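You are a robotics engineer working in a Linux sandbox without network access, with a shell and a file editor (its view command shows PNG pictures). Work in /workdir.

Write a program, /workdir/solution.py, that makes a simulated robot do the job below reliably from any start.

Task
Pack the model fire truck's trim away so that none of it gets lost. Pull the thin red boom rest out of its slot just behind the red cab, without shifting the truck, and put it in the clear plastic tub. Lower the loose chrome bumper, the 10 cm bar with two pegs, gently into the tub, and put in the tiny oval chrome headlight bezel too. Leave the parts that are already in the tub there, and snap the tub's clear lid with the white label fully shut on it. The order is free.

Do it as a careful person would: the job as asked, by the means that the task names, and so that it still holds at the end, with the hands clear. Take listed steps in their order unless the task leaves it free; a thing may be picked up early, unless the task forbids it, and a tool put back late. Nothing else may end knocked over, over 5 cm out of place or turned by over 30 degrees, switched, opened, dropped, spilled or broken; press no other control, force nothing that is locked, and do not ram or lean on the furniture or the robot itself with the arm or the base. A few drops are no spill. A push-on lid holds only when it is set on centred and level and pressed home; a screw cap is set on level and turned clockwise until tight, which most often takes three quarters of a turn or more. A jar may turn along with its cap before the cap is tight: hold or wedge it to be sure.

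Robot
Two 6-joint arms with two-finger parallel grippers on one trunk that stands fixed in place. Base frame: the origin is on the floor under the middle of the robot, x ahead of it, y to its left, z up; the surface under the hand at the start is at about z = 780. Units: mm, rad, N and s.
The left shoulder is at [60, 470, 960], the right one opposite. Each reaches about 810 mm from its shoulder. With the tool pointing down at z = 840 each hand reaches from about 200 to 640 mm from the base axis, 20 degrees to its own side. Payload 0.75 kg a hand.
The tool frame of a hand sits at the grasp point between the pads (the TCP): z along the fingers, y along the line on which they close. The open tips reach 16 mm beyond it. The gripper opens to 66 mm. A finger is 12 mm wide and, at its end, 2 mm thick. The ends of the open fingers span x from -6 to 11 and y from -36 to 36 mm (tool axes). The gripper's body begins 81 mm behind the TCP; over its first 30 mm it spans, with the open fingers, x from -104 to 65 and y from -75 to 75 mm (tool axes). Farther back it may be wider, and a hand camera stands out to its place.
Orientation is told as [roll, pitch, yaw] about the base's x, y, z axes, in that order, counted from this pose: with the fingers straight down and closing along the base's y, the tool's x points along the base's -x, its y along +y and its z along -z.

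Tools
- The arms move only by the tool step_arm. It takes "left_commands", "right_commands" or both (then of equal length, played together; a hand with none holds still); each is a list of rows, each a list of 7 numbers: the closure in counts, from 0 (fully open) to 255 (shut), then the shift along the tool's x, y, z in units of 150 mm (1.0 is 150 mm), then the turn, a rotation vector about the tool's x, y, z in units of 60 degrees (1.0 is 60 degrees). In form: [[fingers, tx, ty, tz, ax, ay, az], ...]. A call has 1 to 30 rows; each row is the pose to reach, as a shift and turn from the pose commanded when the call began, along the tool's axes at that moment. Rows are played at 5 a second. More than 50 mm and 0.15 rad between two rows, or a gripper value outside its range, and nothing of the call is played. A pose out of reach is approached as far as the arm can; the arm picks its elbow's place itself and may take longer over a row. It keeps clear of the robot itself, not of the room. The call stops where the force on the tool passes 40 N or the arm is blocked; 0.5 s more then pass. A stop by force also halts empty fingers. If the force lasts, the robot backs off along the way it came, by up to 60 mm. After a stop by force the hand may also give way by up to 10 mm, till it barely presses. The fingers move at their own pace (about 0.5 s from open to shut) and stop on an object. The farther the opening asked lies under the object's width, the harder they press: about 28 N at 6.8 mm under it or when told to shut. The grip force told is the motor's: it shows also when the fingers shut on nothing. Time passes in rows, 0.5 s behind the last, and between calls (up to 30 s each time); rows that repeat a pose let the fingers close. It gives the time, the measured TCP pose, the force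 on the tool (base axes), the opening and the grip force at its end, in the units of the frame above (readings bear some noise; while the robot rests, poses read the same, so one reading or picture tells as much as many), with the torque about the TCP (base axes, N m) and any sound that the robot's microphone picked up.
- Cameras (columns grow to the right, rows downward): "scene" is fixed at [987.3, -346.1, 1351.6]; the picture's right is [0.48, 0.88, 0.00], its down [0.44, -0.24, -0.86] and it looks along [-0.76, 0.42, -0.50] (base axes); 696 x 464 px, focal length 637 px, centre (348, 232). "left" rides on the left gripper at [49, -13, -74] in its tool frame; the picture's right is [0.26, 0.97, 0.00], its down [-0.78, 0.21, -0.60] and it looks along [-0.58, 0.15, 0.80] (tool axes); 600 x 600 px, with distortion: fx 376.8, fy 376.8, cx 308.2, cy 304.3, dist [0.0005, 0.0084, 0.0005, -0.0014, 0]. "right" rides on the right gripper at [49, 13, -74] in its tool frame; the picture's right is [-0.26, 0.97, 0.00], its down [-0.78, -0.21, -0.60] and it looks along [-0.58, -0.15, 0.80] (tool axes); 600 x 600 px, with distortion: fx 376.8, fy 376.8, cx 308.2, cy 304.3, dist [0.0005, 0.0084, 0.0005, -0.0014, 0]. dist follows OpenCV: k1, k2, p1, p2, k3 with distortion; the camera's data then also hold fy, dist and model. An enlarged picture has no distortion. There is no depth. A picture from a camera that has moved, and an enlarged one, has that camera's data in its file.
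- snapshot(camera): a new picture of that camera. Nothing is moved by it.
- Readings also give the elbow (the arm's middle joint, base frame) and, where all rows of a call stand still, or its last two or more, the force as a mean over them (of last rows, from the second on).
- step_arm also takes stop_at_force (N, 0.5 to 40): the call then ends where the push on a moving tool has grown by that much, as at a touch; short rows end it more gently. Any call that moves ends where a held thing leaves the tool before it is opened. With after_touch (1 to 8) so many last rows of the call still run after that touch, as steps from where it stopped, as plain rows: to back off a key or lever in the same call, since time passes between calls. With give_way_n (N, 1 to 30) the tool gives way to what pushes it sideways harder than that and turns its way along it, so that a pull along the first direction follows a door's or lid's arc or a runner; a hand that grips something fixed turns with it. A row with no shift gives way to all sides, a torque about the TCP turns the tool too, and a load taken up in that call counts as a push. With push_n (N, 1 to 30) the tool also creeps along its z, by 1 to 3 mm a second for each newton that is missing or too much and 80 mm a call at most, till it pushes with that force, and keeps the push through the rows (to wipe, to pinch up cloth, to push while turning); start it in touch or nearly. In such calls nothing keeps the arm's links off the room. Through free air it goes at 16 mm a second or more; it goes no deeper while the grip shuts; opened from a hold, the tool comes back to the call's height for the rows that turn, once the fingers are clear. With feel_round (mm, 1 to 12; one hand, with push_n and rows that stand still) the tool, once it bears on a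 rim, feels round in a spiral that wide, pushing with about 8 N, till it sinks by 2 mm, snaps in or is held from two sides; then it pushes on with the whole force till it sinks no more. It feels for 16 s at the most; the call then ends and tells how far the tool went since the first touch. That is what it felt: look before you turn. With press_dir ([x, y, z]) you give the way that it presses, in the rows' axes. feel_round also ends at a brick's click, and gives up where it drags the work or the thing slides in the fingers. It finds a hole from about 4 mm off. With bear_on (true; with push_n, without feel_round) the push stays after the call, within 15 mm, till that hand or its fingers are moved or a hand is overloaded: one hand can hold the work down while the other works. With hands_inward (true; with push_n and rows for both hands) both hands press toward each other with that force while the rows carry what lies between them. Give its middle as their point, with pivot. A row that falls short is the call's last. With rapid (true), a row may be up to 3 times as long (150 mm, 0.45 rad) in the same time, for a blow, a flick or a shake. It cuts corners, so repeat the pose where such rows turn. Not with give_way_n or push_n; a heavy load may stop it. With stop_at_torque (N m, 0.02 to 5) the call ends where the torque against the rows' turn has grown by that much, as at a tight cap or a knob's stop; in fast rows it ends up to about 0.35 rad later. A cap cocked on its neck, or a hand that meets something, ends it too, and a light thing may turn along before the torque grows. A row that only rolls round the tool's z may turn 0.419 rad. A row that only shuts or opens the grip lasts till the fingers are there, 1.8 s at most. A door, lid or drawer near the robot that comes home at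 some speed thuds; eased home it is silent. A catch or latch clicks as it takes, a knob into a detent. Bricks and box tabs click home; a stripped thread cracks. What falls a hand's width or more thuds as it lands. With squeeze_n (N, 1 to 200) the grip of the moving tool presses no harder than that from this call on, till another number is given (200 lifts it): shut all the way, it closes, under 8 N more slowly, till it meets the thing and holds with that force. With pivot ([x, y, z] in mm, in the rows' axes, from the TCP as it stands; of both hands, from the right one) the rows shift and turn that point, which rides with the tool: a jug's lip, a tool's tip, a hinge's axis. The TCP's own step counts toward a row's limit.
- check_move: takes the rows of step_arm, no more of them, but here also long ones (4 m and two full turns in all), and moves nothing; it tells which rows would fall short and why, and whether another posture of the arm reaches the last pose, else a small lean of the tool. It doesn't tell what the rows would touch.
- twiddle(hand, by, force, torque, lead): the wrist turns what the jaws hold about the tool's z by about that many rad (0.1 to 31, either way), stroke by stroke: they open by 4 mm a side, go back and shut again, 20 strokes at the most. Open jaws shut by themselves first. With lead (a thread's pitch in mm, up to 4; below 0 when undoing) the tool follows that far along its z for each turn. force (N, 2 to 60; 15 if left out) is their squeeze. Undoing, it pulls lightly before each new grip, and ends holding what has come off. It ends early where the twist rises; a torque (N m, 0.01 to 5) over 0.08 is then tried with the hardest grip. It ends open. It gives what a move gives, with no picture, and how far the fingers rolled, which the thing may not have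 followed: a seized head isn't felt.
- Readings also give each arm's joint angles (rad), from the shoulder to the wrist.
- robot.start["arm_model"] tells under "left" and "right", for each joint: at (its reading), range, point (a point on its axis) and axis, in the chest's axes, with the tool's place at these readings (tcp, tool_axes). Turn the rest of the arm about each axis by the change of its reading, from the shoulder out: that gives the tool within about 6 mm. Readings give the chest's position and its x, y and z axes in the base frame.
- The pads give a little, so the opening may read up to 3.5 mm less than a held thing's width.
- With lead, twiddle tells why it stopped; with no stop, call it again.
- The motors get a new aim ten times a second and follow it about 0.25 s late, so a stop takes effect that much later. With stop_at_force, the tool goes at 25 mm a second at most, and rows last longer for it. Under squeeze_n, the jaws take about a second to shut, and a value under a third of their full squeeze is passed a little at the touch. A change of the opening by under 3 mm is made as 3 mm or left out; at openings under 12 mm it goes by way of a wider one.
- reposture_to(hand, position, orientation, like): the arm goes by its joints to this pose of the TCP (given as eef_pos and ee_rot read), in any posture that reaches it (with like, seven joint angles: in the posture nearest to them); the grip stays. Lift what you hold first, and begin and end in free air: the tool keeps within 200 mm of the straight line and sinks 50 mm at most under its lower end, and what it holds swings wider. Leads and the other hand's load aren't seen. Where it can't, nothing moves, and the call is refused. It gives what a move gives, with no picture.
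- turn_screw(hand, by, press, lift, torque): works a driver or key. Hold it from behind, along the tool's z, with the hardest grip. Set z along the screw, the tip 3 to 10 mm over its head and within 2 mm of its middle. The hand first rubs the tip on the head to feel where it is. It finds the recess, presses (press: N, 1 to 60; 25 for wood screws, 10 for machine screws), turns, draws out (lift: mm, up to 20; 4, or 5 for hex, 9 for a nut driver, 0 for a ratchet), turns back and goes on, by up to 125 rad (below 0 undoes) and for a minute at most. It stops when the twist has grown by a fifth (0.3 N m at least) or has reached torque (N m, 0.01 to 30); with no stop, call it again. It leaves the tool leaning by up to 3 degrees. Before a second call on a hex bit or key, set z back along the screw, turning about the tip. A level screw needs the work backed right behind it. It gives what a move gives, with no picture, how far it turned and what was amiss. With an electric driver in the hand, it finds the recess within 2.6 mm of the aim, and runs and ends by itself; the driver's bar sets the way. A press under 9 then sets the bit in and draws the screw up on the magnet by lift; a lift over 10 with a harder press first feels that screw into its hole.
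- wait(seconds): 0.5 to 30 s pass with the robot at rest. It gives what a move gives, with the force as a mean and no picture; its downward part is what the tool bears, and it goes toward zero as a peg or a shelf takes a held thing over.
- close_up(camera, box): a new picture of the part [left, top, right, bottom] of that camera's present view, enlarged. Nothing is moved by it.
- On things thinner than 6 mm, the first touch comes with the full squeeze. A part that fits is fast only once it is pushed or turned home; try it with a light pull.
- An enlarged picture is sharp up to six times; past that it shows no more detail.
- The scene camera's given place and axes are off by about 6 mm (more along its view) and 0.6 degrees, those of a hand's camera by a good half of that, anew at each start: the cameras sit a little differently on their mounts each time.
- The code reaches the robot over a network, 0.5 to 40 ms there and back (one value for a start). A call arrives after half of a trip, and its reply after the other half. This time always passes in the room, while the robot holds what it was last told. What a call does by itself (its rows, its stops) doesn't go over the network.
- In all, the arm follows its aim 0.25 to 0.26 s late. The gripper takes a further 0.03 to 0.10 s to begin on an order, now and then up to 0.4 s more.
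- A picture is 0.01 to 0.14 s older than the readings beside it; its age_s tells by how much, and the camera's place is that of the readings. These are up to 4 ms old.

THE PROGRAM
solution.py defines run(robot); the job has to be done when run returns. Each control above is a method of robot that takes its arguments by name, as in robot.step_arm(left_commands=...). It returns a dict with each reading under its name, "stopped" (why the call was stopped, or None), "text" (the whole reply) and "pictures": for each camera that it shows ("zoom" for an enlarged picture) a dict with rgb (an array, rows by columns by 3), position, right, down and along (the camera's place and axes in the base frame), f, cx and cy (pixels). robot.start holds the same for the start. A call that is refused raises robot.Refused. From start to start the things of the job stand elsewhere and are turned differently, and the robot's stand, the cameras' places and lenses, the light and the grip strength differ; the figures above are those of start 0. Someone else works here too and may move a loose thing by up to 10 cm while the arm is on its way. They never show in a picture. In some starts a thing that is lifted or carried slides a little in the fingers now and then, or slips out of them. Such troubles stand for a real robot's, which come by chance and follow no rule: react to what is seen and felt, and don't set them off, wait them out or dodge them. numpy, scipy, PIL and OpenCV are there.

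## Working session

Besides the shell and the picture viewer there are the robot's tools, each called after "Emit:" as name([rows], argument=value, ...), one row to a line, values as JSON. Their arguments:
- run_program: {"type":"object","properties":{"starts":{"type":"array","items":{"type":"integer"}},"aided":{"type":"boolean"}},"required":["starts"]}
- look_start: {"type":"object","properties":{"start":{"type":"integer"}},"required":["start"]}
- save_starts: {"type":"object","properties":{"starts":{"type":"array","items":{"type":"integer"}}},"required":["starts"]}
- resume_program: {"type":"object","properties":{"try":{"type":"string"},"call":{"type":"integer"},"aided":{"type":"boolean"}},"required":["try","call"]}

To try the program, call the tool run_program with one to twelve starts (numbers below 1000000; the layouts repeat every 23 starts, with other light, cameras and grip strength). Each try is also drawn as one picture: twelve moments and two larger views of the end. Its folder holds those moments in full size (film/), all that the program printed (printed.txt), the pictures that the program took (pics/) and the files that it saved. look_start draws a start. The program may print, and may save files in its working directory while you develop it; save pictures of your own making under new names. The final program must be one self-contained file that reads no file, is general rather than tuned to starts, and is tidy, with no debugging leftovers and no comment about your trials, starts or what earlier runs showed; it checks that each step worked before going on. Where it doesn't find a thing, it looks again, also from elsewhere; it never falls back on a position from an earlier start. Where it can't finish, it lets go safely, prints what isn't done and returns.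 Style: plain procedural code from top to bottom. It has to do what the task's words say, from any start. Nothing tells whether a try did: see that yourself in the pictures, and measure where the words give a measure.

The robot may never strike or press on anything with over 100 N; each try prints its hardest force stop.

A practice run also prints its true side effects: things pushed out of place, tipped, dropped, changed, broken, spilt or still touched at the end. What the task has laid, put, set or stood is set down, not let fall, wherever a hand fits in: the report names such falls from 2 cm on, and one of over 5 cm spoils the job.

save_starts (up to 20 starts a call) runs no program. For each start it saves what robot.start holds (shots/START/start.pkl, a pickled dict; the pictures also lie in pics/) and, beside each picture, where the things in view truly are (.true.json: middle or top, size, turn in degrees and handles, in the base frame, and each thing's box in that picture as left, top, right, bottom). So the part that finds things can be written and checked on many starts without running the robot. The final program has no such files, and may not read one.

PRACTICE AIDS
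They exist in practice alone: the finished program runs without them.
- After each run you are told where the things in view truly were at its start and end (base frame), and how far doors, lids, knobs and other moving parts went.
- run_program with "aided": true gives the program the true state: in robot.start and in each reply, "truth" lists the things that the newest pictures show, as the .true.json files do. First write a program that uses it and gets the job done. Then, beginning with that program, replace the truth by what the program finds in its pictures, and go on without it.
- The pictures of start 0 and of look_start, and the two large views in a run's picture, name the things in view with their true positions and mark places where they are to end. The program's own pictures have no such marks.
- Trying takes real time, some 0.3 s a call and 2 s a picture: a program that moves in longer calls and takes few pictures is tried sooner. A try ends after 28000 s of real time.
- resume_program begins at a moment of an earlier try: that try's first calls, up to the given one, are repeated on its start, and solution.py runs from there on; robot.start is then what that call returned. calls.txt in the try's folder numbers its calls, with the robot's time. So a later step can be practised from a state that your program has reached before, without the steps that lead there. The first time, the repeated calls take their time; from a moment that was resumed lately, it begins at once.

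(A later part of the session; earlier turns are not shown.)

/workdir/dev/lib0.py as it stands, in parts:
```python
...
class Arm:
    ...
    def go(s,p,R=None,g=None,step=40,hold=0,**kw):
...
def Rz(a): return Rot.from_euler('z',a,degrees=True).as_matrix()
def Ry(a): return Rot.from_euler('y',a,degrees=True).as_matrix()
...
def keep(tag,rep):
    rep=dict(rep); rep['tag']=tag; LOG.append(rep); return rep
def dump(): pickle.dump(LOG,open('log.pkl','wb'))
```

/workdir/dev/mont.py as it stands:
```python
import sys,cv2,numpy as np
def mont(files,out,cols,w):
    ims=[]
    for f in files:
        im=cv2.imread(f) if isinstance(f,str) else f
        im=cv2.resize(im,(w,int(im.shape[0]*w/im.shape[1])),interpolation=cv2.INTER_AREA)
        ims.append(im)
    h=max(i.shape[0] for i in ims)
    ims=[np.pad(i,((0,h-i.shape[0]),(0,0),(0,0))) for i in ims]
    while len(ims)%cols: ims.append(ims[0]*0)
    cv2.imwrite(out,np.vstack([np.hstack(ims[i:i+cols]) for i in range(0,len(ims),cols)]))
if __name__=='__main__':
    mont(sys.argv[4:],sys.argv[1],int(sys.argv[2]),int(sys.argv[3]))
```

View /workdir/dev/m1.png

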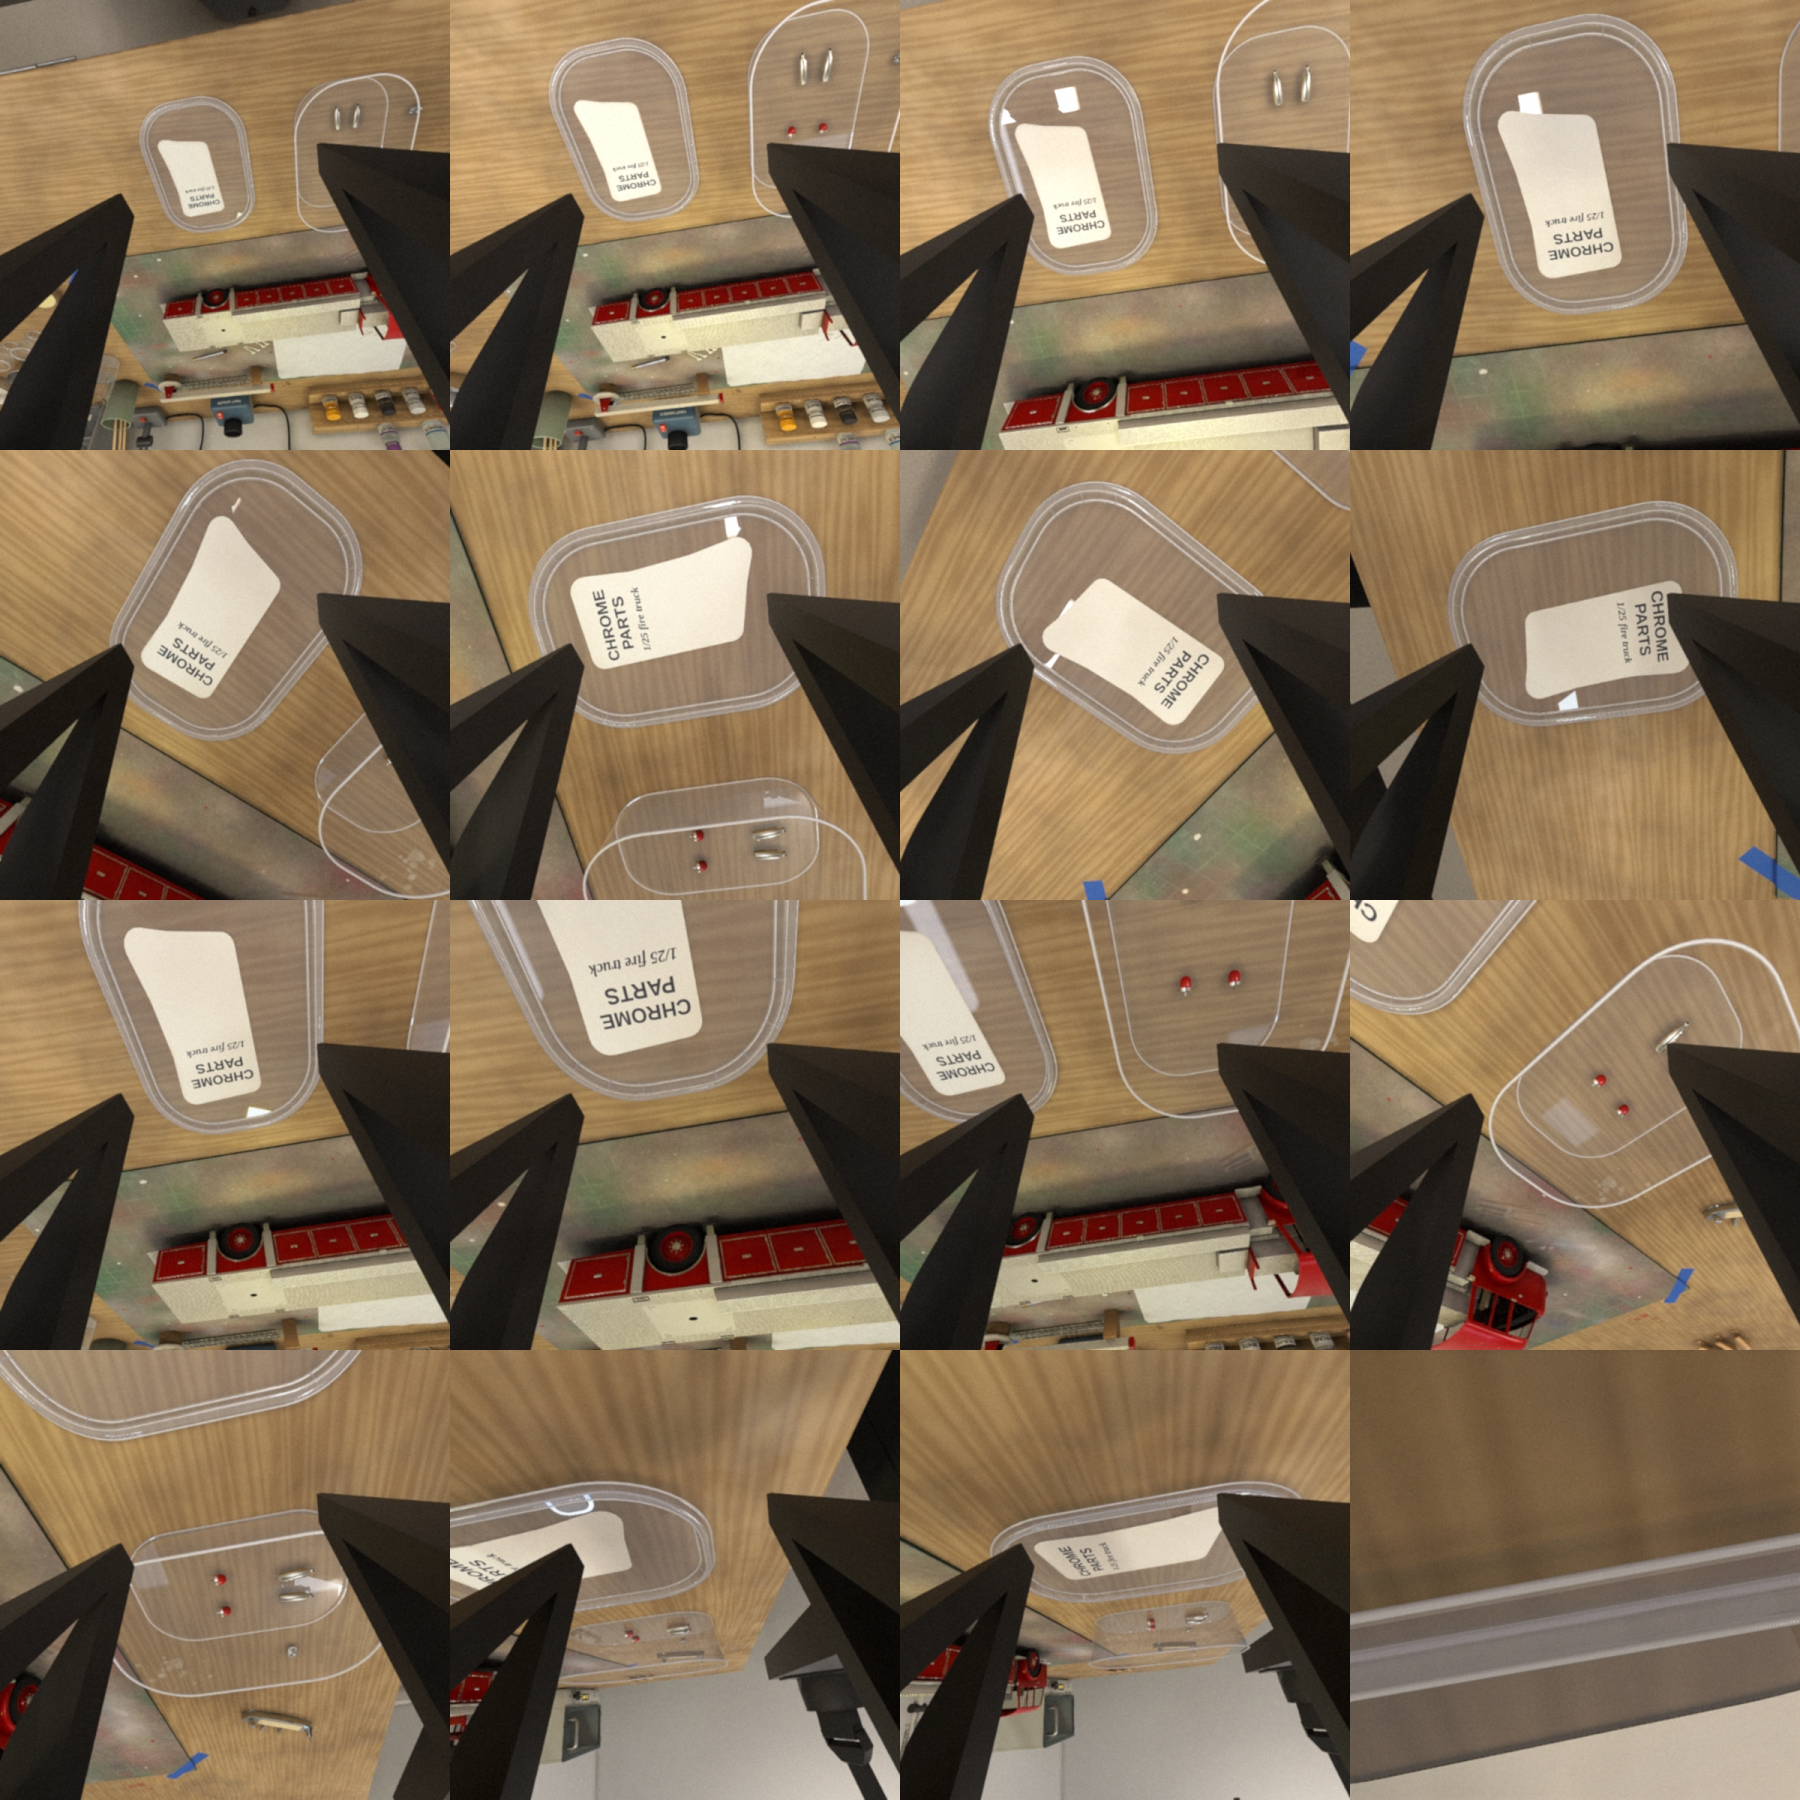

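```bash
cd /workdir; cat > dev/u.py <<'E'
import numpy as np, cv2, pickle, json
from scipy.spatial.transform import Rotation as Rot
R0=np.diag([-1.,1.,-1.])
def rot_of(rpy): return Rot.from_euler('xyz',rpy).as_matrix()@R0
def axes(pic):
    M=np.array([pic['right'],pic['down'],pic['along']],float).T
    u,_,v=np.linalg.svd(M); return u@v
def projc(pic,C):
    x=C[...,0]/C[...,2]; y=C[...,1]/C[...,2]
    if pic.get('dist') is not None:
        k1,k2,p1,p2,k3=pic['dist']; r2=x*x+y*y; s=1+r2*(k1+r2*(k2+r2*k3))
        x,y=x*s+2*p1*x*y+p2*(r2+2*x*x), y*s+p1*(r2+2*y*y)+2*p2*x*y
    return np.stack([pic['cx']+pic['f']*x,pic['cy']+pic.get('fy',pic['f'])*y],-1)
def proj(pic,P,R=None,p=None):
    R=axes(pic) if R is None else R; p=pic['position'] if p is None else p
    return projc(pic,(np.asarray(P,float)-p)@R)
def rect(pic,c,half,z,s=0.3,R=None,p=None):
    xs=np.arange(-half[0],half[0],s); ys=np.arange(-half[1],half[1],s)
    X,Y=np.meshgrid(xs,-ys)
    u=proj(pic,np.stack([X+c[0],Y+c[1],X*0+z],-1),R,p).astype(np.float32)
    return cv2.remap(pic['rgb'],u[...,0],u[...,1],cv2.INTER_CUBIC)
def save(name,im): cv2.imwrite(name,im[...,::-1] if im.ndim==3 else im)
E
cat > dev/t1.py <<'E'
from u import *
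for s in [5,18]:
  L=pickle.load(open(f'../runs/005_start{s}/log.pkl','rb'))
  print(list(L[1].keys()))
  for r in L[1:-1]:
    pic=r['pictures']['right']
    o=[]
    for t in r['truth']:
        if 'box' in t or 'boxes' in t:
            pass
    print(r['tag'],r['right_eef_pos'],np.round(np.degrees(r['right_ee_rot']),1))
  print(L[1]['truth'][:3])
  print({k:v for k,v in pic.items() if k!='rgb'})
  ims=[rect(L[i]['pictures']['right'],[380,-150],[115,90],783,0.4) for i in [3,4,5,6,7,8]]
  save(f'r{s}.png',np.vstack([np.hstack(ims[:3]),np.hstack(ims[3:])]))
E
cd dev; python3 t1.py
```

```text
['stopped', 'text', 'taken', 'truth', 'pictures', 'time_s', 'left_eef_pos', 'left_ee_rot', 'left_wrist_force', 'left_mean force', 'left_moment', 'left_grip_width', 'left_grasp_force', 'left_joint angles', 'left_elbow', 'right_eef_pos', 'right_ee_rot', 'right_wrist_force', 'right_mean force', 'right_moment', 'right_grip_width', 'right_grasp_force', 'right_joint angles', 'right_elbow', "right joints allow a turn about the tool's z of", 'chest position', 'chest axes', 'tag']
[330, -100, 1000] [328.0, -99.2, 1007.6] [ 0.4 -0.3  0.2]
[380, -100, 950] [381.0, -99.5, 955.0] [ 0.2 19.9  0. ]
[380, -150, 900] [378.8, -147.9, 887.9] [-0.9 21.6 -0.4]
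[380, -150, 900] [380.6, -149.9, 903.5] [ 0.3 19.7 44.8]
[380, -150, 900] [379.7, -150.2, 888.1] [ 1.4 21.1 89.8]
[380, -150, 900] [378.0, -149.5, 889.6] [ -1.4  20.6 -44.7]
[380, -150, 900] [380.0, -150.5, 890.6] [ -1.6  19.7 -90.4]
[380, -150, 900] [379.8, -150.9, 903.3] [ 0.4  0.2 -0.4]
[440, -150, 860] [437.9, -148.5, 862.7] [0.2 0.4 0.1]
[400, -30, 920] [400.8, -29.5, 922.5] [0.4 0.1 0.1]
[380, -30, 920] [380.3, -31.3, 902.9] [ 0.3  1.8 59.5]
[380, -60, 900] [378.9, -60.2, 884.0] [ 1.2  1.3 89.8]
[300, -220, 830] [300.3, -218.2, 825.0] [  1.2 -30.   89.4]
[380, -250, 830] [379.8, -247.7, 831.5] [  0.  -30.7  89.6]
[{'name': 'boom rest', 'centre': [638.0, 54.0, 854.0], 'size': [3.0, 42.0, 27.0], 'yaw': -89.0, 'tilt': 0, 'foot_top_z': [841.0, 868.0]}, {'name': 'parts tub', 'centre': [380.0, 30.0, 805.0], 'size': [128.0, 184.0, 50.0], 'yaw': -90.0, 'tilt': 0, 'foot_top_z': [780.0, 830.0]}, {'name': 'chrome bumper', 'centre': [372.0, 248.0, 792.0], 'size': [37.0, 96.0, 25.0], 'yaw': 58.0, 'tilt': 0, 'foot_top_z': [780.0, 805.0]}]
{'position': array([ 366.5, -326.4,  871.1]), 'right': array([-0.9651,  0.2266,  0.1314]), 'down': array([0.2084, 0.3601, 0.9094]), 'along': array([ 0.1587,  0.905 , -0.3947]), 'f': 376.8, 'cx': 308.2, 'cy': 304.3, 'fy': 376.8, 'dist': array([ 0.0005,  0.0084,  0.0005, -0.0014,  0.    ]), 'model': 'radial', 'age_s': 0.103}
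['stopped', 'text', 'taken', 'truth', 'pictures', 'time_s', 'left_eef_pos', 'left_ee_rot', 'left_wrist_force', 'left_mean force', 'left_moment', 'left_grip_width', 'left_grasp_force', 'left_joint angles', 'left_elbow', 'right_eef_pos', 'right_ee_rot', 'right_wrist_force', 'right_mean force', 'right_moment', 'right_grip_width', 'right_grasp_force', 'right_joint angles', 'right_elbow', "right joints allow a turn about the tool's z of", 'chest position', 'chest axes', 'tag']
[330, -100, 1000] [330.4, -98.2, 1008.2] [ 0.6 -0.3  0.2]
[380, -100, 950] [378.9, -97.7, 953.4] [ 0.3 19.9  0.2]
[380, -150, 900] [377.9, -147.8, 887.5] [-0.7 21.6 -0.1]
[380, -150, 900] [378.7, -149.8, 903.7] [ 0.6 19.7 44.8]
[380, -150, 900] [379.7, -149.9, 888.8] [ 1.4 21.  90.3]
[380, -150, 900] [377.9, -149.6, 889.4] [ -1.2  20.5 -44.9]
[380, -150, 900] [379.4, -149.5, 891.5] [ -1.6  19.7 -90.4]
[380, -150, 900] [379.1, -150.7, 904.8] [ 0.4  0.2 -0.2]
[440, -150, 860] [437.4, -148.6, 861.8] [ 0.3  0.3 -0.1]
[400, -30, 920] [400.0, -28.2, 924.9] [0.4 0.1 0.1]
[380, -30, 920] [380.7, -30.3, 903.4] [ 0.3  1.6 59.6]
[380, -60, 900] [378.9, -59.9, 887.0] [ 1.   1.1 90.1]
[300, -220, 830] [296.7, -216.2, 826.7] [  1.1 -30.1  89.6]
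[380, -250, 830] [375.7, -246.5, 834.8] [  0.  -30.8  89.9]
[{'name': 'boom rest', 'centre': [638.0, 53.0, 854.0], 'size': [3.0, 42.0, 27.0], 'yaw': -89.0, 'tilt': 0, 'foot_top_z': [841.0, 868.0]}, {'name': 'parts tub', 'centre': [380.0, 30.0, 805.0], 'size': [128.0, 184.0, 50.0], 'yaw': -90.0, 'tilt': 0, 'foot_top_z': [780.0, 830.0]}, {'name': 'chrome bumper', 'centre': [396.0, 166.0, 792.0], 'size': [37.0, 96.0, 25.0], 'yaw': -134.0, 'tilt': 0, 'foot_top_z': [780.0, 805.0]}]
{'position': array([ 362.5, -326.7,  874. ]), 'right': array([-0.9662,  0.2217,  0.1311]), 'down': array([0.2063, 0.3611, 0.9095]), 'along': array([ 0.1543,  0.9059, -0.3946]), 'f': 376.8, 'cx': 308.2, 'cy': 304.3, 'fy': 376.8, 'dist': array([ 0.0005,  0.0084,  0.0005, -0.0014,  0.    ]), 'model': 'radial', 'age_s': 0.114}
```

View /workdir/dev/r18.png

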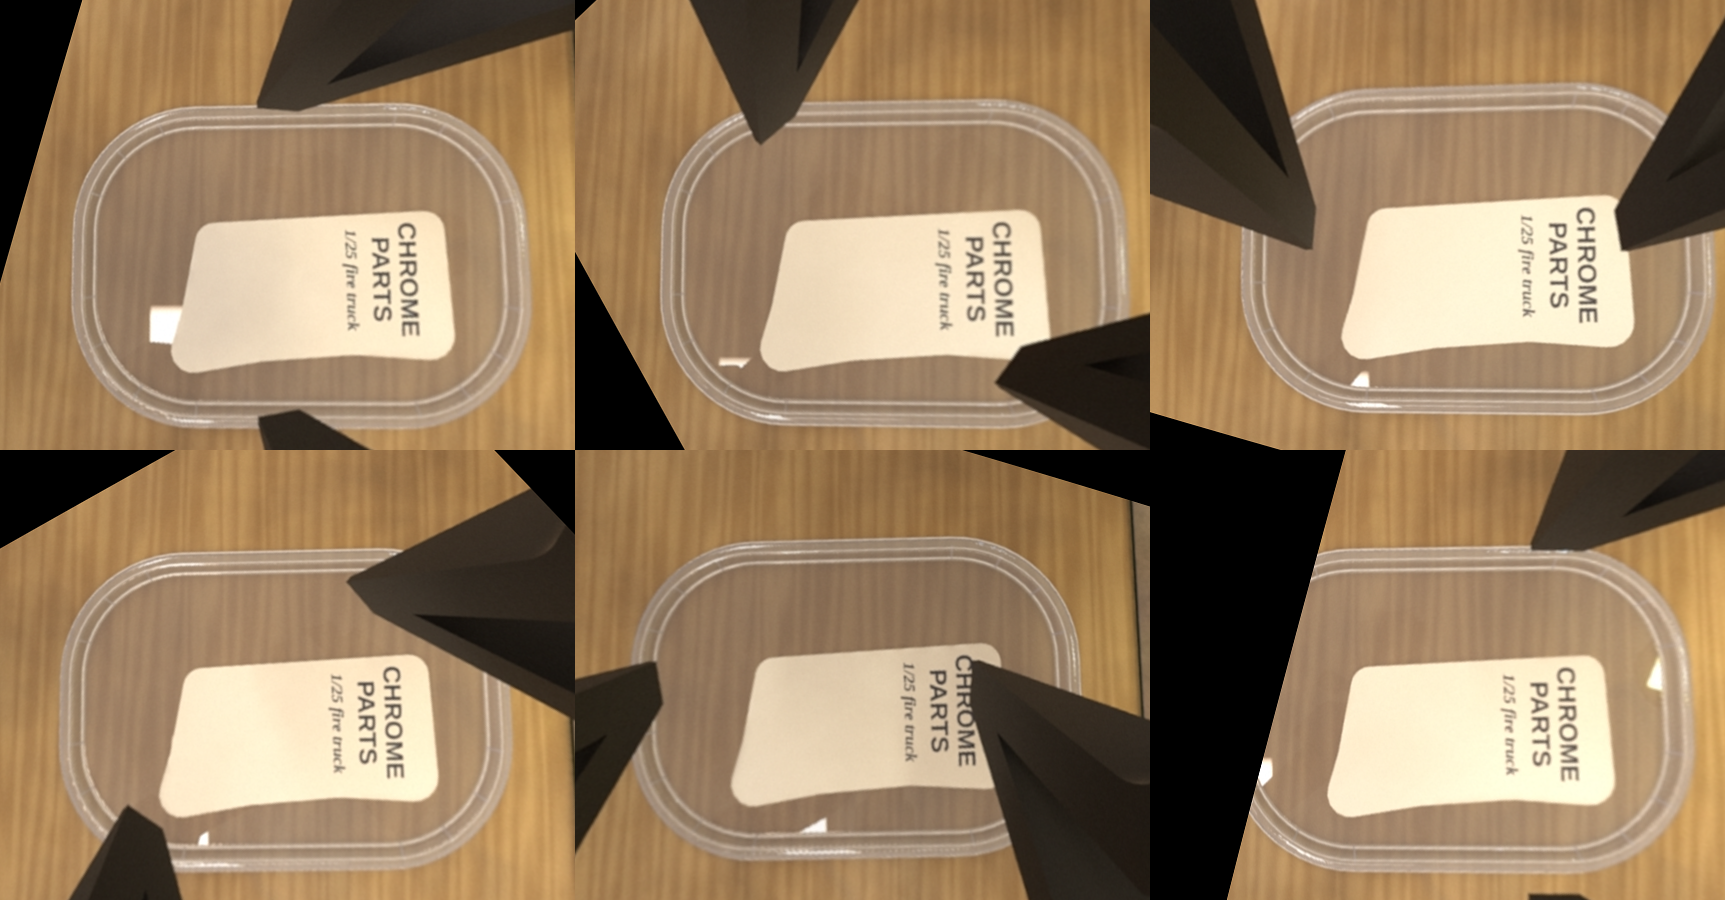

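```bash
cd /workdir; cat > solution.py <<'E'
exec(open('/workdir/dev/lib0.py').read())
def run(robot):
    L=Arm(robot,'left'); R=Arm(robot,'right')
    keep('start',robot.start)
    L.go([300,330,1080],R0)
    def zoom(P,half=50,cam='right'):
        pic=robot.snapshot(camera=cam)['pictures'][cam]
        u=np.clip(proj(pic,P),half,600-half)
        keep('z',robot.close_up(camera=cam,box=[int(u[0]-half),int(u[1]-half),int(u[0]+half),int(u[1]+half)]))
    R.go([380,-150,950],R0)
    R.go([300,-250,900],Rz(90)@Ry(-40)@R0)
    R.go([295,-235,825],Rz(90)@Ry(-40)@R0,hold=2)
    zoom([290,-150,783])
    R.go([440,-260,825],Rz(90)@Ry(-40)@R0,hold=2)
    zoom([470,-150,783])
    R.go([300,-120,870],Rz(90)@Ry(-40)@R0,hold=2)
    zoom([290,20,830])
    zoom([300,20,785])
    R.go([380,-250,950],R0)
    for g in [0,64,128,192,230,255]:
        R.go([380,-250,950],R0,g=g,hold=4); keep('g',R.last)
        keep('f',robot.snapshot(camera='right'))
        keep('fz',robot.close_up(camera='right',box=[140,90,480,430]))
    rng=np.random.default_rng(1)
    p=np.array([380,-150,900.]); R.go(p,R0)
    for i in range(70):
        sc=[2,5,15,40][i%4]
        q=R.p+rng.normal(size=3)*sc*0.7+(p-R.p)*0.15; q[2]=max(q[2],870)
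        M=Rot.from_rotvec(rng.normal(size=3)*sc*0.002).as_matrix()@R.R
        r=keep('m',R.go(q,M,hold=1)); r['cmd']=(q,M)
    dump()
E

```

```text
(no output)
```

Emit:
run_program(starts=[18], aided=true)

```text
start 18: the program ran to its end; ended at 94 s after 104 calls; force stops 0; side effects: none; picture: runs/006_start18/film.png
truly, at the start (base frame, mm): boom rest middle [638.0, 53.0, 854.0], turned -89.0 degrees; parts tub middle [380.0, 30.0, 805.0], turned -90.0 degrees; chrome bumper middle [396.0, 166.0, 792.0], turned -134.0 degrees; headlight bezel middle [256.0, 174.0, 782.0], turned 154.0 degrees; model extinguisher middle [337.0, 25.0, 785.0], turned -84.0 degrees; tub lid middle [380.0, -150.0, 783.0], turned -90.0 degrees; model extinguisher middle [339.0, 47.0, 785.0], turned -94.0 degrees; roof beacon middle [395.0, 18.0, 786.0], turned -94.0 degrees; roof beacon middle [397.0, 50.0, 786.0], turned -94.0 degrees; magnifier head middle [652.0, 268.0, 1254.0], turned to -0.0 degrees (shut -15.0, open 60.0); rear left wheel middle [608.0, -175.0, 804.0], turned to -0.0 degrees (shut 0.0, open 360.0); model fire truck middle [640.0, -49.0, 824.0], turned -89.0 degrees
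truly, at the end (base frame, mm): boom rest middle [638.0, 53.0, 854.0], turned -89.0 degrees; parts tub middle [380.0, 30.0, 805.0], turned -90.0 degrees; chrome bumper middle [396.0, 166.0, 792.0], turned -134.0 degrees; headlight bezel middle [256.0, 174.0, 782.0], turned 154.0 degrees; tub lid middle [380.0, -150.0, 783.0], turned -90.0 degrees; roof beacon middle [395.0, 18.0, 786.0], turned -94.0 degrees; model extinguisher middle [337.0, 25.0, 785.0], turned -84.0 degrees; model extinguisher middle [339.0, 47.0, 785.0], turned -94.0 degrees; roof beacon middle [397.0, 50.0, 786.0], turned -94.0 degrees; rear left wheel middle [608.0, -175.0, 804.0], turned to -0.0 degrees (shut 0.0, open 360.0); model fire truck middle [640.0, -49.0, 824.0], turned -89.0 degrees; front left wheel middle [595.0, 104.0, 804.0], turned to -0.0 degrees (shut 0.0, open 360.0); truck cab middle [637.0, 128.0, 841.0], turned -89.0 degrees; putty stick middle [726.0, -186.0, 784.0], turned -90.0 degrees; magnifier head middle [652.0, 268.0, 1254.0], turned to -0.0 degrees (shut -15.0, open 60.0); ladder bracket middle [764.0, -34.0, 785.0], turned 63.0 degrees
truly, parts that move: magnifier head turns from -15 (shut) to 60 (open) degrees: -0 at the start, -0 to -0 on the way, -0 at the end; rear left wheel turns from 0 (shut) to 360 (open) degrees: -0 at the start, -0 to -0 on the way, -0 at the end; front left wheel turns from 0 (shut) to 360 (open) degrees: -0 at the start, -0 to -0 on the way, -0 at the end; clothes peg leg turns from 0 (shut) to 14 (open) degrees: -0 at the start, -0 to -0 on the way, -0 at the end
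```

```bash
cd /workdir; d=$(ls -d runs/*start18 | tail -1); python3 dev/mont.py dev/m1.png 4 450 $(ls $d/pics/*zoom.png)
```

```text
(no output)
```

View /workdir/dev/m1.png

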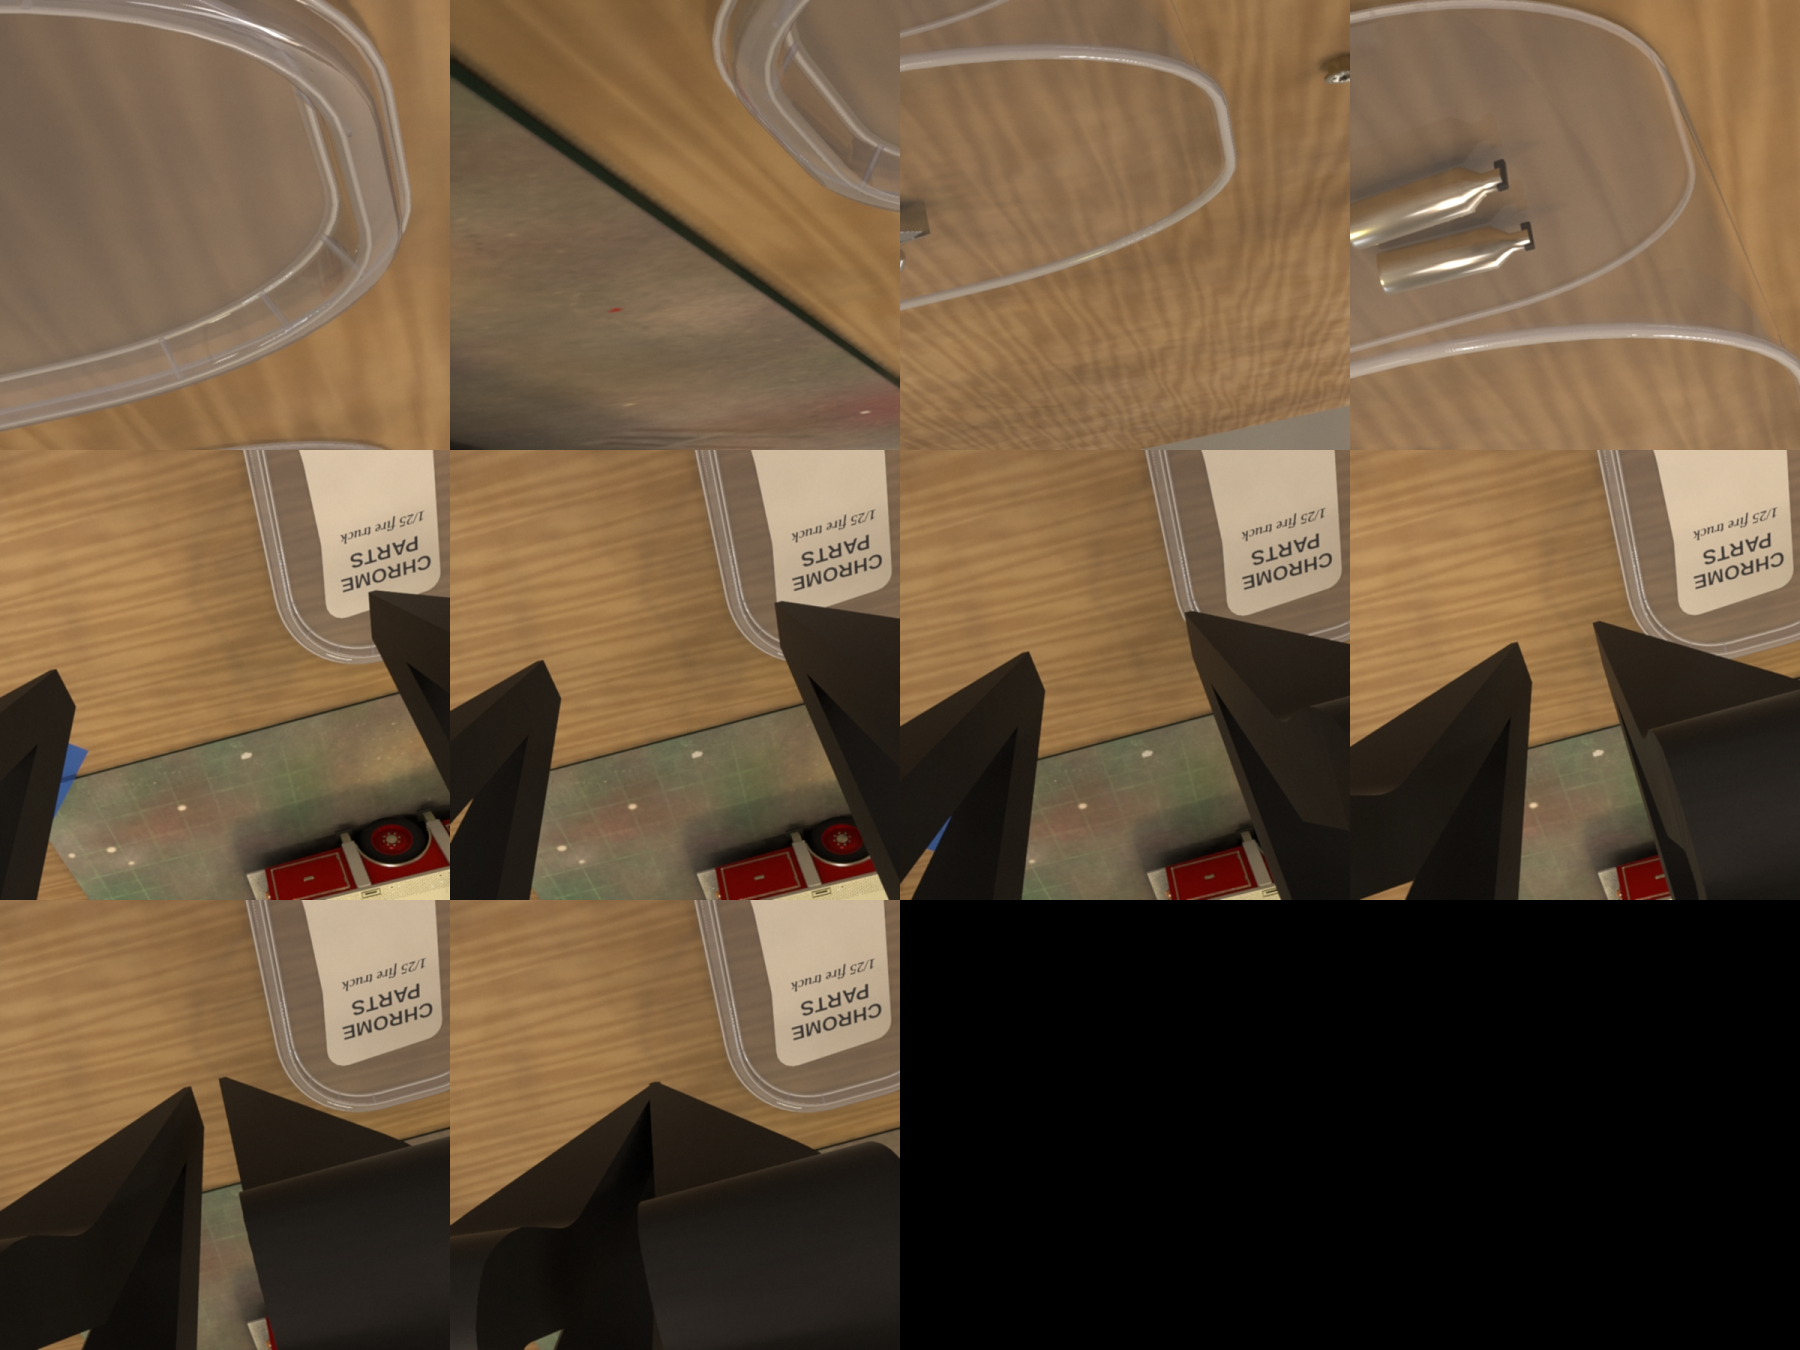

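```bash
cd /workdir/dev; cat > kin.py <<'E'
from u import *
L1,L2,L3,OFF=305.94,300.0,199.8,np.arctan2(60,300)
SH={'left':np.array([60,470,960.]),'right':np.array([60,-470,960.])}
def rz(a): c,s=np.cos(a),np.sin(a); return np.array([[c,-s,0],[s,c,0],[0,0,1.]])
def ry(a): c,s=np.cos(a),np.sin(a); return np.array([[c,0,s],[0,1.,0],[-s,0,c]])
def fk(hand,q):
    A=rz(q[0]); e=SH[hand]+A@ry(q[1]+OFF)@[0,0,L1]
    F=A@ry(q[1]+q[2]); w=e+F[:,2]*L2
    T=F@rz(q[3])@ry(q[4])@rz(q[5])
    return w+T[:,2]*L3,T
def ik(hand,p,R):
    w=p-R[:,2]*L3-SH[hand]; d=np.linalg.norm(w)
    q0=np.arctan2(w[1],w[0]); el=np.arctan2(np.hypot(w[0],w[1]),w[2])
    a=np.arccos(np.clip((L1**2+d*d-L2**2)/(2*L1*d),-1,1)); b=np.arccos(np.clip((L2**2+d*d-L1**2)/(2*L2*d),-1,1))
    q1=el-a-OFF; q2=el+b-q1
    W=(rz(q0)@ry(q1+q2)).T@R
    return np.array([q0,q1,q2,np.arctan2(W[1,2],W[0,2]),np.arccos(np.clip(W[2,2],-1,1)),np.arctan2(W[2,1],-W[2,0])])
E
cat > t2.py <<'E'
from kin import *
np.set_printoptions(precision=3,suppress=True,linewidth=200)
L=pickle.load(open('../runs/006_start18/log.pkl','rb'))
for r in L:
    if r['tag']=='g': print(r['right_grip_width'],r['right_grasp_force'])
prev=None
for r in L:
    if r['tag']!='m': continue
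    qa=ik('right',np.array(r['right_eef_pos']),rot_of(r['right_ee_rot'])); qc=ik('right',*r['cmd'])
    if prev is not None:
        print('dcmd',np.round((qc-prev[0])*1000).astype(int),'dact',np.round((qa-prev[1])*1000).astype(int),'err',np.round((qa-qc)*1000).astype(int),'F',r['right_wrist_force'])
    else: print(qa,r['right_joint angles'])
    prev=qc,qa
E
python3 t2.py | head -50
```

```text
65.9 0.0
49.1 0.2
33.1 0.1
16.0 0.0
5.9 0.1
0.0 17.0
[0.79  0.404 1.543 0.003 1.194 0.784] [0.789, 0.407, 0.0, 1.539, 0.003, 1.196, 0.782]
dcmd [ 5 -3  0  2  1 -1] dact [ 2  3 -6  2  3  0] err [ 0 -6  5  3 -5 -1] F [-11.0, -11.8, -2.0]
dcmd [  3 -22  54  15 -45   5] dact [  1   0  48  15 -37   2] err [-1 16 -2  3  3 -4] F [8.7, 9.0, 0.2]
dcmd [  -3   -4    7   58   89 -103] dact [ -1  -1   7  56  75 -98] err [  1  18  -2   2 -11   1] F [7.2, 8.5, -1.1]
dcmd [-3 -1  2 -1  2 -4] dact [-2  0  4 -2  1 -3] err [  3  20   0   1 -12   1] F [10.4, 10.6, -2.8]
dcmd [-31  16 -22  17   0 -45] dact [-32  -1 -14  18   8 -45] err [ 2  4  8  2 -4  1] F [-1.9, -0.8, -1.0]
dcmd [-12 -61  87 -22 -56  13] dact [-13 -37  72 -12 -47  -2] err [  1  28  -7  13   4 -15] F [11.8, 12.1, -1.6]
dcmd [-46 -41  74   9 -35 -12] dact [-42 -36  66   2 -33   2] err [  5  33 -15   6   6  -1] F [12.5, 11.7, -1.7]
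dcmd [ 10  26 -44  -1  21  14] dact [  2  -1 -24   1  11   3] err [ -3   7   5   7  -4 -12] F [-5.3, -4.9, -5.3]
dcmd [  0   6 -23  -9   7   7] dact [  0   1 -30 -10  12  12] err [-3  2 -1  6  0 -6] F [-8.8, -8.3, -3.0]
dcmd [ 21  51 -43 -21  16  45] dact [ 16  42 -43 -15  18  33] err [ -8  -8  -1  12   3 -18] F [-11.0, -11.2, -0.6]
dcmd [  -5  136 -145   84   69  -11] dact [   0  141 -153   76   76    1] err [-3 -3 -9  3  9 -7] F [-12.4, -11.1, -0.6]
dcmd [ 3 -9 -3  3  7  9] dact [ 1  0  0  4 -1  6] err [-5  6 -6  5  2 -9] F [7.7, 4.7, 1.5]
dcmd [  2 -22  12  -8  -6  16] dact [ 5  0  7 -8  0 18] err [ -2  27 -11   5   7  -8] F [13.7, 11.7, -1.9]
dcmd [ -4  52 -73   6  34 -17] dact [  0  14 -54   5  19  -6] err [  2 -10   8   4  -8   3] F [-12.4, -11.3, -0.4]
dcmd [ -46  111 -188   55  135  139] dact [ -45  112 -189   56  137  127] err [ 2 -9  6  5 -5 -9] F [-15.4, -12.2, -0.6]
dcmd [  4 -20  32   0 -14  -2] dact [ 0  0 17  0 -6  2] err [-2 11 -9  5  3 -6] F [8.3, 6.5, 3.1]
dcmd [  7 -27  21   1  -7  21] dact [  8  -7  27   2 -10  17] err [ -1  31  -2   6  -1 -10] F [17.4, 13.0, -2.6]
dcmd [-21  40 -54  -8  15 -43] dact [-17   1 -48  -4  17 -31] err [ 3 -8  4 10  2  2] F [-14.9, -11.1, -1.2]
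dcmd [  16  -57  133  -22 -157  -56] dact [  10  -14  115  -21 -145  -60] err [ -4  36 -14  11  14  -2] F [15.8, 12.9, -3.0]
dcmd [ -5 -11  17   9   1  -4] dact [  1 -14  23   1 -12  -1] err [ 2 32 -8  3  1  0] F [11.1, 8.6, -5.2]
dcmd [ 17 -20  30  -5 -11  12] dact [ 12 -18  27  -2  -9   2] err [ -3  35 -11   6   3  -9] F [15.7, 12.2, -3.7]
dcmd [ 23 -14  14 -22   0  60] dact [ 20 -16  18 -17  -1  53] err [ -5  33  -8  11   2 -17] F [15.4, 11.6, -2.9]
dcmd [ -90 -103  202  102 -151 -157] dact [ -82 -110  203   95 -142 -138] err [ 3 26 -7  3 10  1] F [14.0, 10.5, -3.4]
dcmd [ 6 -4 -9  1 10 13] dact [ 3 -6  1  2  2  7] err [-1 24  3  4  2 -4] F [9.7, 6.7, -5.3]
dcmd [  5   8 -15 -12  11  -4] dact [ 2 -2 -5 -3  1 -5] err [-4 14 13 13 -8 -5] F [-2.9, -3.0, -5.7]
dcmd [20 -5 28 20 -6 18] dact [25  1 10  9  3 17] err [ 1 20 -6  2  0 -7] F [10.7, 7.7, -2.7]
dcmd [-19   9 -70 123 174 -44] dact [-16   0 -53 128 166 -43] err [ 3 10 11  7 -8 -5] F [-6.1, -4.6, -4.5]
dcmd [ -1   6 -12  -1   7   1] dact [ -2   1 -16   0  12   0] err [ 2  5  6  8 -3 -6] F [-8.6, -5.3, -2.6]
dcmd [ 14  11 -13  -7  13   8] dact [ 11   0 -14  -9  11  11] err [ 0 -5  6  5 -4 -3] F [-9.4, -8.6, -1.5]
dcmd [-43  20  19  92 -46 -71] dact [-39  15   5  91 -34 -62] err [  3 -10  -8   4   7   5] F [1.5, 1.4, 5.5]
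dcmd [ 40 -18  81  -8 -70 -90] dact [ 33  -1  77  -7 -65 -90] err [ -4   7 -11   6  12   4] F [7.1, 4.0, 1.8]
dcmd [-15   4 -24 -10  30   1] dact [-9  2 -3 -5 12 -7] err [ 1  5  9 11 -6 -3] F [-5.9, -3.3, -4.2]
dcmd [-18 -18  -7   5  14 -20] dact [-16   0 -15   0  24 -16] err [ 2 22  1  6  4  1] F [6.6, 4.6, -4.4]
dcmd [ -6 -20  81  51 -99 -68] dact [ -7 -13  68  48 -94 -72] err [  1  29 -11   3   9  -4] F [13.6, 10.4, -4.2]
dcmd [-40  -1  -1 -41 -15  75] dact [-41  -4   5 -34 -14  69] err [  1  26  -5  10  10 -11] F [11.4, 7.3, -3.6]
dcmd [  6  -1 -14  -3  11   9] dact [ 0  0 -2 -3  5 13] err [-5 26  6 10  5 -7] F [1.9, -0.2, -8.2]
dcmd [ 10  -3  -3 -11  -5   9] dact [ 12  -5  -1 -15  -6   8] err [-3 24  8  6  4 -8] F [3.2, 1.5, -6.3]
dcmd [  2 -68  85  19 -53  36] dact [  0 -68  75  21 -50  30] err [ -4  24  -2   8   7 -14] F [14.3, 8.0, -3.3]
dcmd [  -5   16   36   68 -146  -10] dact [   0   -1   46   71 -151   -6] err [  1   6   8  11   3 -10] F [10.7, 6.3, -0.8]
dcmd [  3  -1 -18 -11  23  23] dact [  1   0 -11 -10  16  24] err [-2  8 16 13 -4 -8] F [-4.6, -3.1, -5.2]
dcmd [ 14 -12  11   2  -9  10] dact [15 -1  1  1 -2 10] err [ 0 19  6 11  2 -9] F [9.0, 5.1, -4.0]
dcmd [ -7 -30   0 -36  12  15] dact [ -4 -22  -2 -33   7  14] err [  3  27   4  14  -2 -10] F [3.2, 2.7, -7.8]
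dcmd [  -2  -28  127   50 -256  -55] dact [  -3  -31  116   37 -240  -41] err [ 3 24 -8  1 13  4] F [12.9, 8.7, -4.9]
```

```bash
cd /workdir/dev; cat > fit0.py <<'E'
from kin import *
from scipy.optimize import least_squares
from scipy.ndimage import map_coordinates, gaussian_filter
np.set_printoptions(precision=2,suppress=True,linewidth=200)
def rrect(a,b,r,z,n=120):
    # points spread by fixed parameter: 4 arcs + 4 straights
    P=[];T=[]
    na=n//8; 
    for k,(sx,sy) in enumerate([(1,1),(-1,1),(-1,-1),(1,-1)]):
        t=(k+(np.arange(na)+.5)/na)*np.pi/2
        P.append(np.c_[sx*(a-r)+r*np.cos(t),sy*(b-r)+r*np.sin(t)]); T.append(np.c_[-np.sin(t),np.cos(t)])
    s=(np.arange(na+6)+.5)/(na+6)*2-1
    for sy in (1,-1): P.append(np.c_[s*(a-r),s*0+sy*b]); T.append(np.c_[s*0-sy,s*0])
    s=(np.arange(na-6)+.5)/(na-6)*2-1
    for sx in (1,-1): P.append(np.c_[s*0+sx*a,s*(b-r)]); T.append(np.c_[s*0,s*0+sx])
    P=np.vstack(P);T=np.vstack(T)
    return np.c_[P,np.full(len(P),z)],np.c_[T,np.zeros(len(P))]
def chan(pic): return np.log(pic['rgb'][...,2].astype(float)+20)
def normals(pic,P,T,R,p):
    u=proj(pic,P,R,p); t=proj(pic,P+T*.1,R,p)-u; t/=np.linalg.norm(t,axis=1,keepdims=True)
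    return u,np.c_[t[:,1],-t[:,0]]
def prof(I,u,n,w,st=.25):
    s=np.arange(-w,w+.01,st); t=np.c_[-n[:,1],n[:,0]]
    out=0
    for k in (-2,-1,0,1,2):
        X=u[:,None]+s[None,:,None]*n[:,None]+k*t[:,None]
        out=out+map_coordinates(I,[X[...,1],X[...,0]],order=1,cval=np.nan)/5
    return s,out
def ridge(I,u,n,w,sig=1.0,step=False):
    from scipy.ndimage import gaussian_filter1d as g
    s,p=prof(I,u,n,w+4)
    r=g(p,sig*4,axis=1,order=1)*4 if step else -g(p,sig*4,axis=1,order=2,truncate=4)*16
    if step: r=r*step
    r=np.nan_to_num(r,nan=-1); m=abs(s)<=w; s=s[m]; r=r[:,m]
    k=r.argmax(1); v=r.max(1); ok=(k>0)&(k<len(s)-1)&(v>0.01)&(np.nanmin(p,1)>np.log(52))
    k=np.clip(k,1,len(s)-2); i=np.arange(len(k)); a,b,c=r[i,k-1],r[i,k],r[i,k+1]
    return s[k]+.25*np.clip(.5*(a-c)/(a-2*b+c-1e-9),-1,1),ok,v
def pose(pic,x): return Rot.from_rotvec(np.radians(x[:3])).as_matrix()@axes(pic),pic['position']+x[3:6]
if __name__=='__main__':
    views=[]
    for s in [5,18]:
        L=pickle.load(open(f'../runs/005_start{s}/log.pkl','rb'))
        views+=[r for r in L[1:9]]
    C=np.array([380,-150,780.]); X=[]
    for r in views:
        pic=r['pictures']['right']; I=chan(pic); sat=np.log(pic['rgb'][...,2]+20.)-np.log(pic['rgb'][...,0]+20.)
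        P,T=rrect(94,66,48,2); P=P+C; x=np.zeros(6)
        # coarse: shift search on the saturation step
        best=-1
        P2,_=rrect(90,62,44,3); P3,_=rrect(98,70,52,1)
        S=gaussian_filter(np.where(I>np.log(55),np.minimum(sat,-.25),-.65),1.5)
        for dx in range(-20,21,2):
          for dy in range(-20,21,2):
            for dz in (-8,-4,0,4,8):
              R,p=pose(pic,np.array([0,0,0,dx,dy,dz])); a=proj(pic,P2+C,R,p); b=proj(pic,P3+C,R,p)
              v=np.nansum(map_coordinates(S,a.T[::-1],order=0,cval=np.nan)-map_coordinates(S,b.T[::-1],order=0,cval=np.nan))
              if v>best: best=v; x=np.array([0,0,0,dx,dy,dz],float)
        for w in (6,4,3,2):
            u,n=normals(pic,P,T,*pose(pic,x)); d,ok,v=ridge(sat,u,n,w,1.2,step=-1); q=u+d[:,None]*n
            x=least_squares(lambda x:np.r_[((proj(pic,P,*pose(pic,x))-q)*n).sum(1)[ok],x[:3]*.1,x[3:]*.02],x,loss='soft_l1',f_scale=.5).x
        X.append(x); print(r['tag'],x,ok.sum())
    pickle.dump(X,open('X0.pkl','wb'))
    ims=[rect(views[i]['pictures']['right'],[380,-150],[105,80],782,0.25,*pose(views[i]['pictures']['right'],X[i])) for i in [2,4,10,14]]
    for im in ims:
        for P in rrect(94,66,48,2)[0]: cv2.circle(im,(int((P[0]+105)*4),int((80-P[1])*4)),1,(255,0,0),-1)
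    save('m1.png',np.vstack([np.hstack(ims[:2]),np.hstack(ims[2:])]))
E
python3 fit0.py
```

```text
[330, -100, 1000] [ 0.  0.  0.  0. -0. -0.] 0
[380, -100, 950] [ 0.  0.  0.  0. -0. -0.] 0
[380, -150, 900] [ 0.  0.  0. -0.  0.  0.] 0
[380, -150, 900] [ 0.  0.  0. -0. -0.  0.] 0
[380, -150, 900] [0. 0. 0. 0. 0. 0.] 0
[380, -150, 900] [ 0.  0.  0.  0. -0. -0.] 0
[380, -150, 900] [0. 0. 0. 0. 0. 0.] 0
[380, -150, 900] [ 0.  0.  0. -0.  0. -0.] 0
[330, -100, 1000] [ 0.  0.  0. -0. -0. -0.] 0
[380, -100, 950] [ 0.  0.  0. -0. -0.  0.] 0
[380, -150, 900] [ 0.  0.  0. -0. -0.  0.] 0
[380, -150, 900] [ 0.  0.  0. -0. -0.  0.] 0
[380, -150, 900] [0. 0. 0. 0. 0. 0.] 0
[380, -150, 900] [ 0.  0.  0.  0. -0.  0.] 0
[380, -150, 900] [ 0.  0.  0.  0. -0.  0.] 0
[380, -150, 900] [ 0.  0.  0. -0. -0.  0.] 0/workdir/dev/fit0.py:35: RuntimeWarning: All-NaN slice encountered
  k=r.argmax(1); v=r.max(1); ok=(k>0)&(k<len(s)-1)&(v>0.01)&(np.nanmin(p,1)>np.log(52))
```

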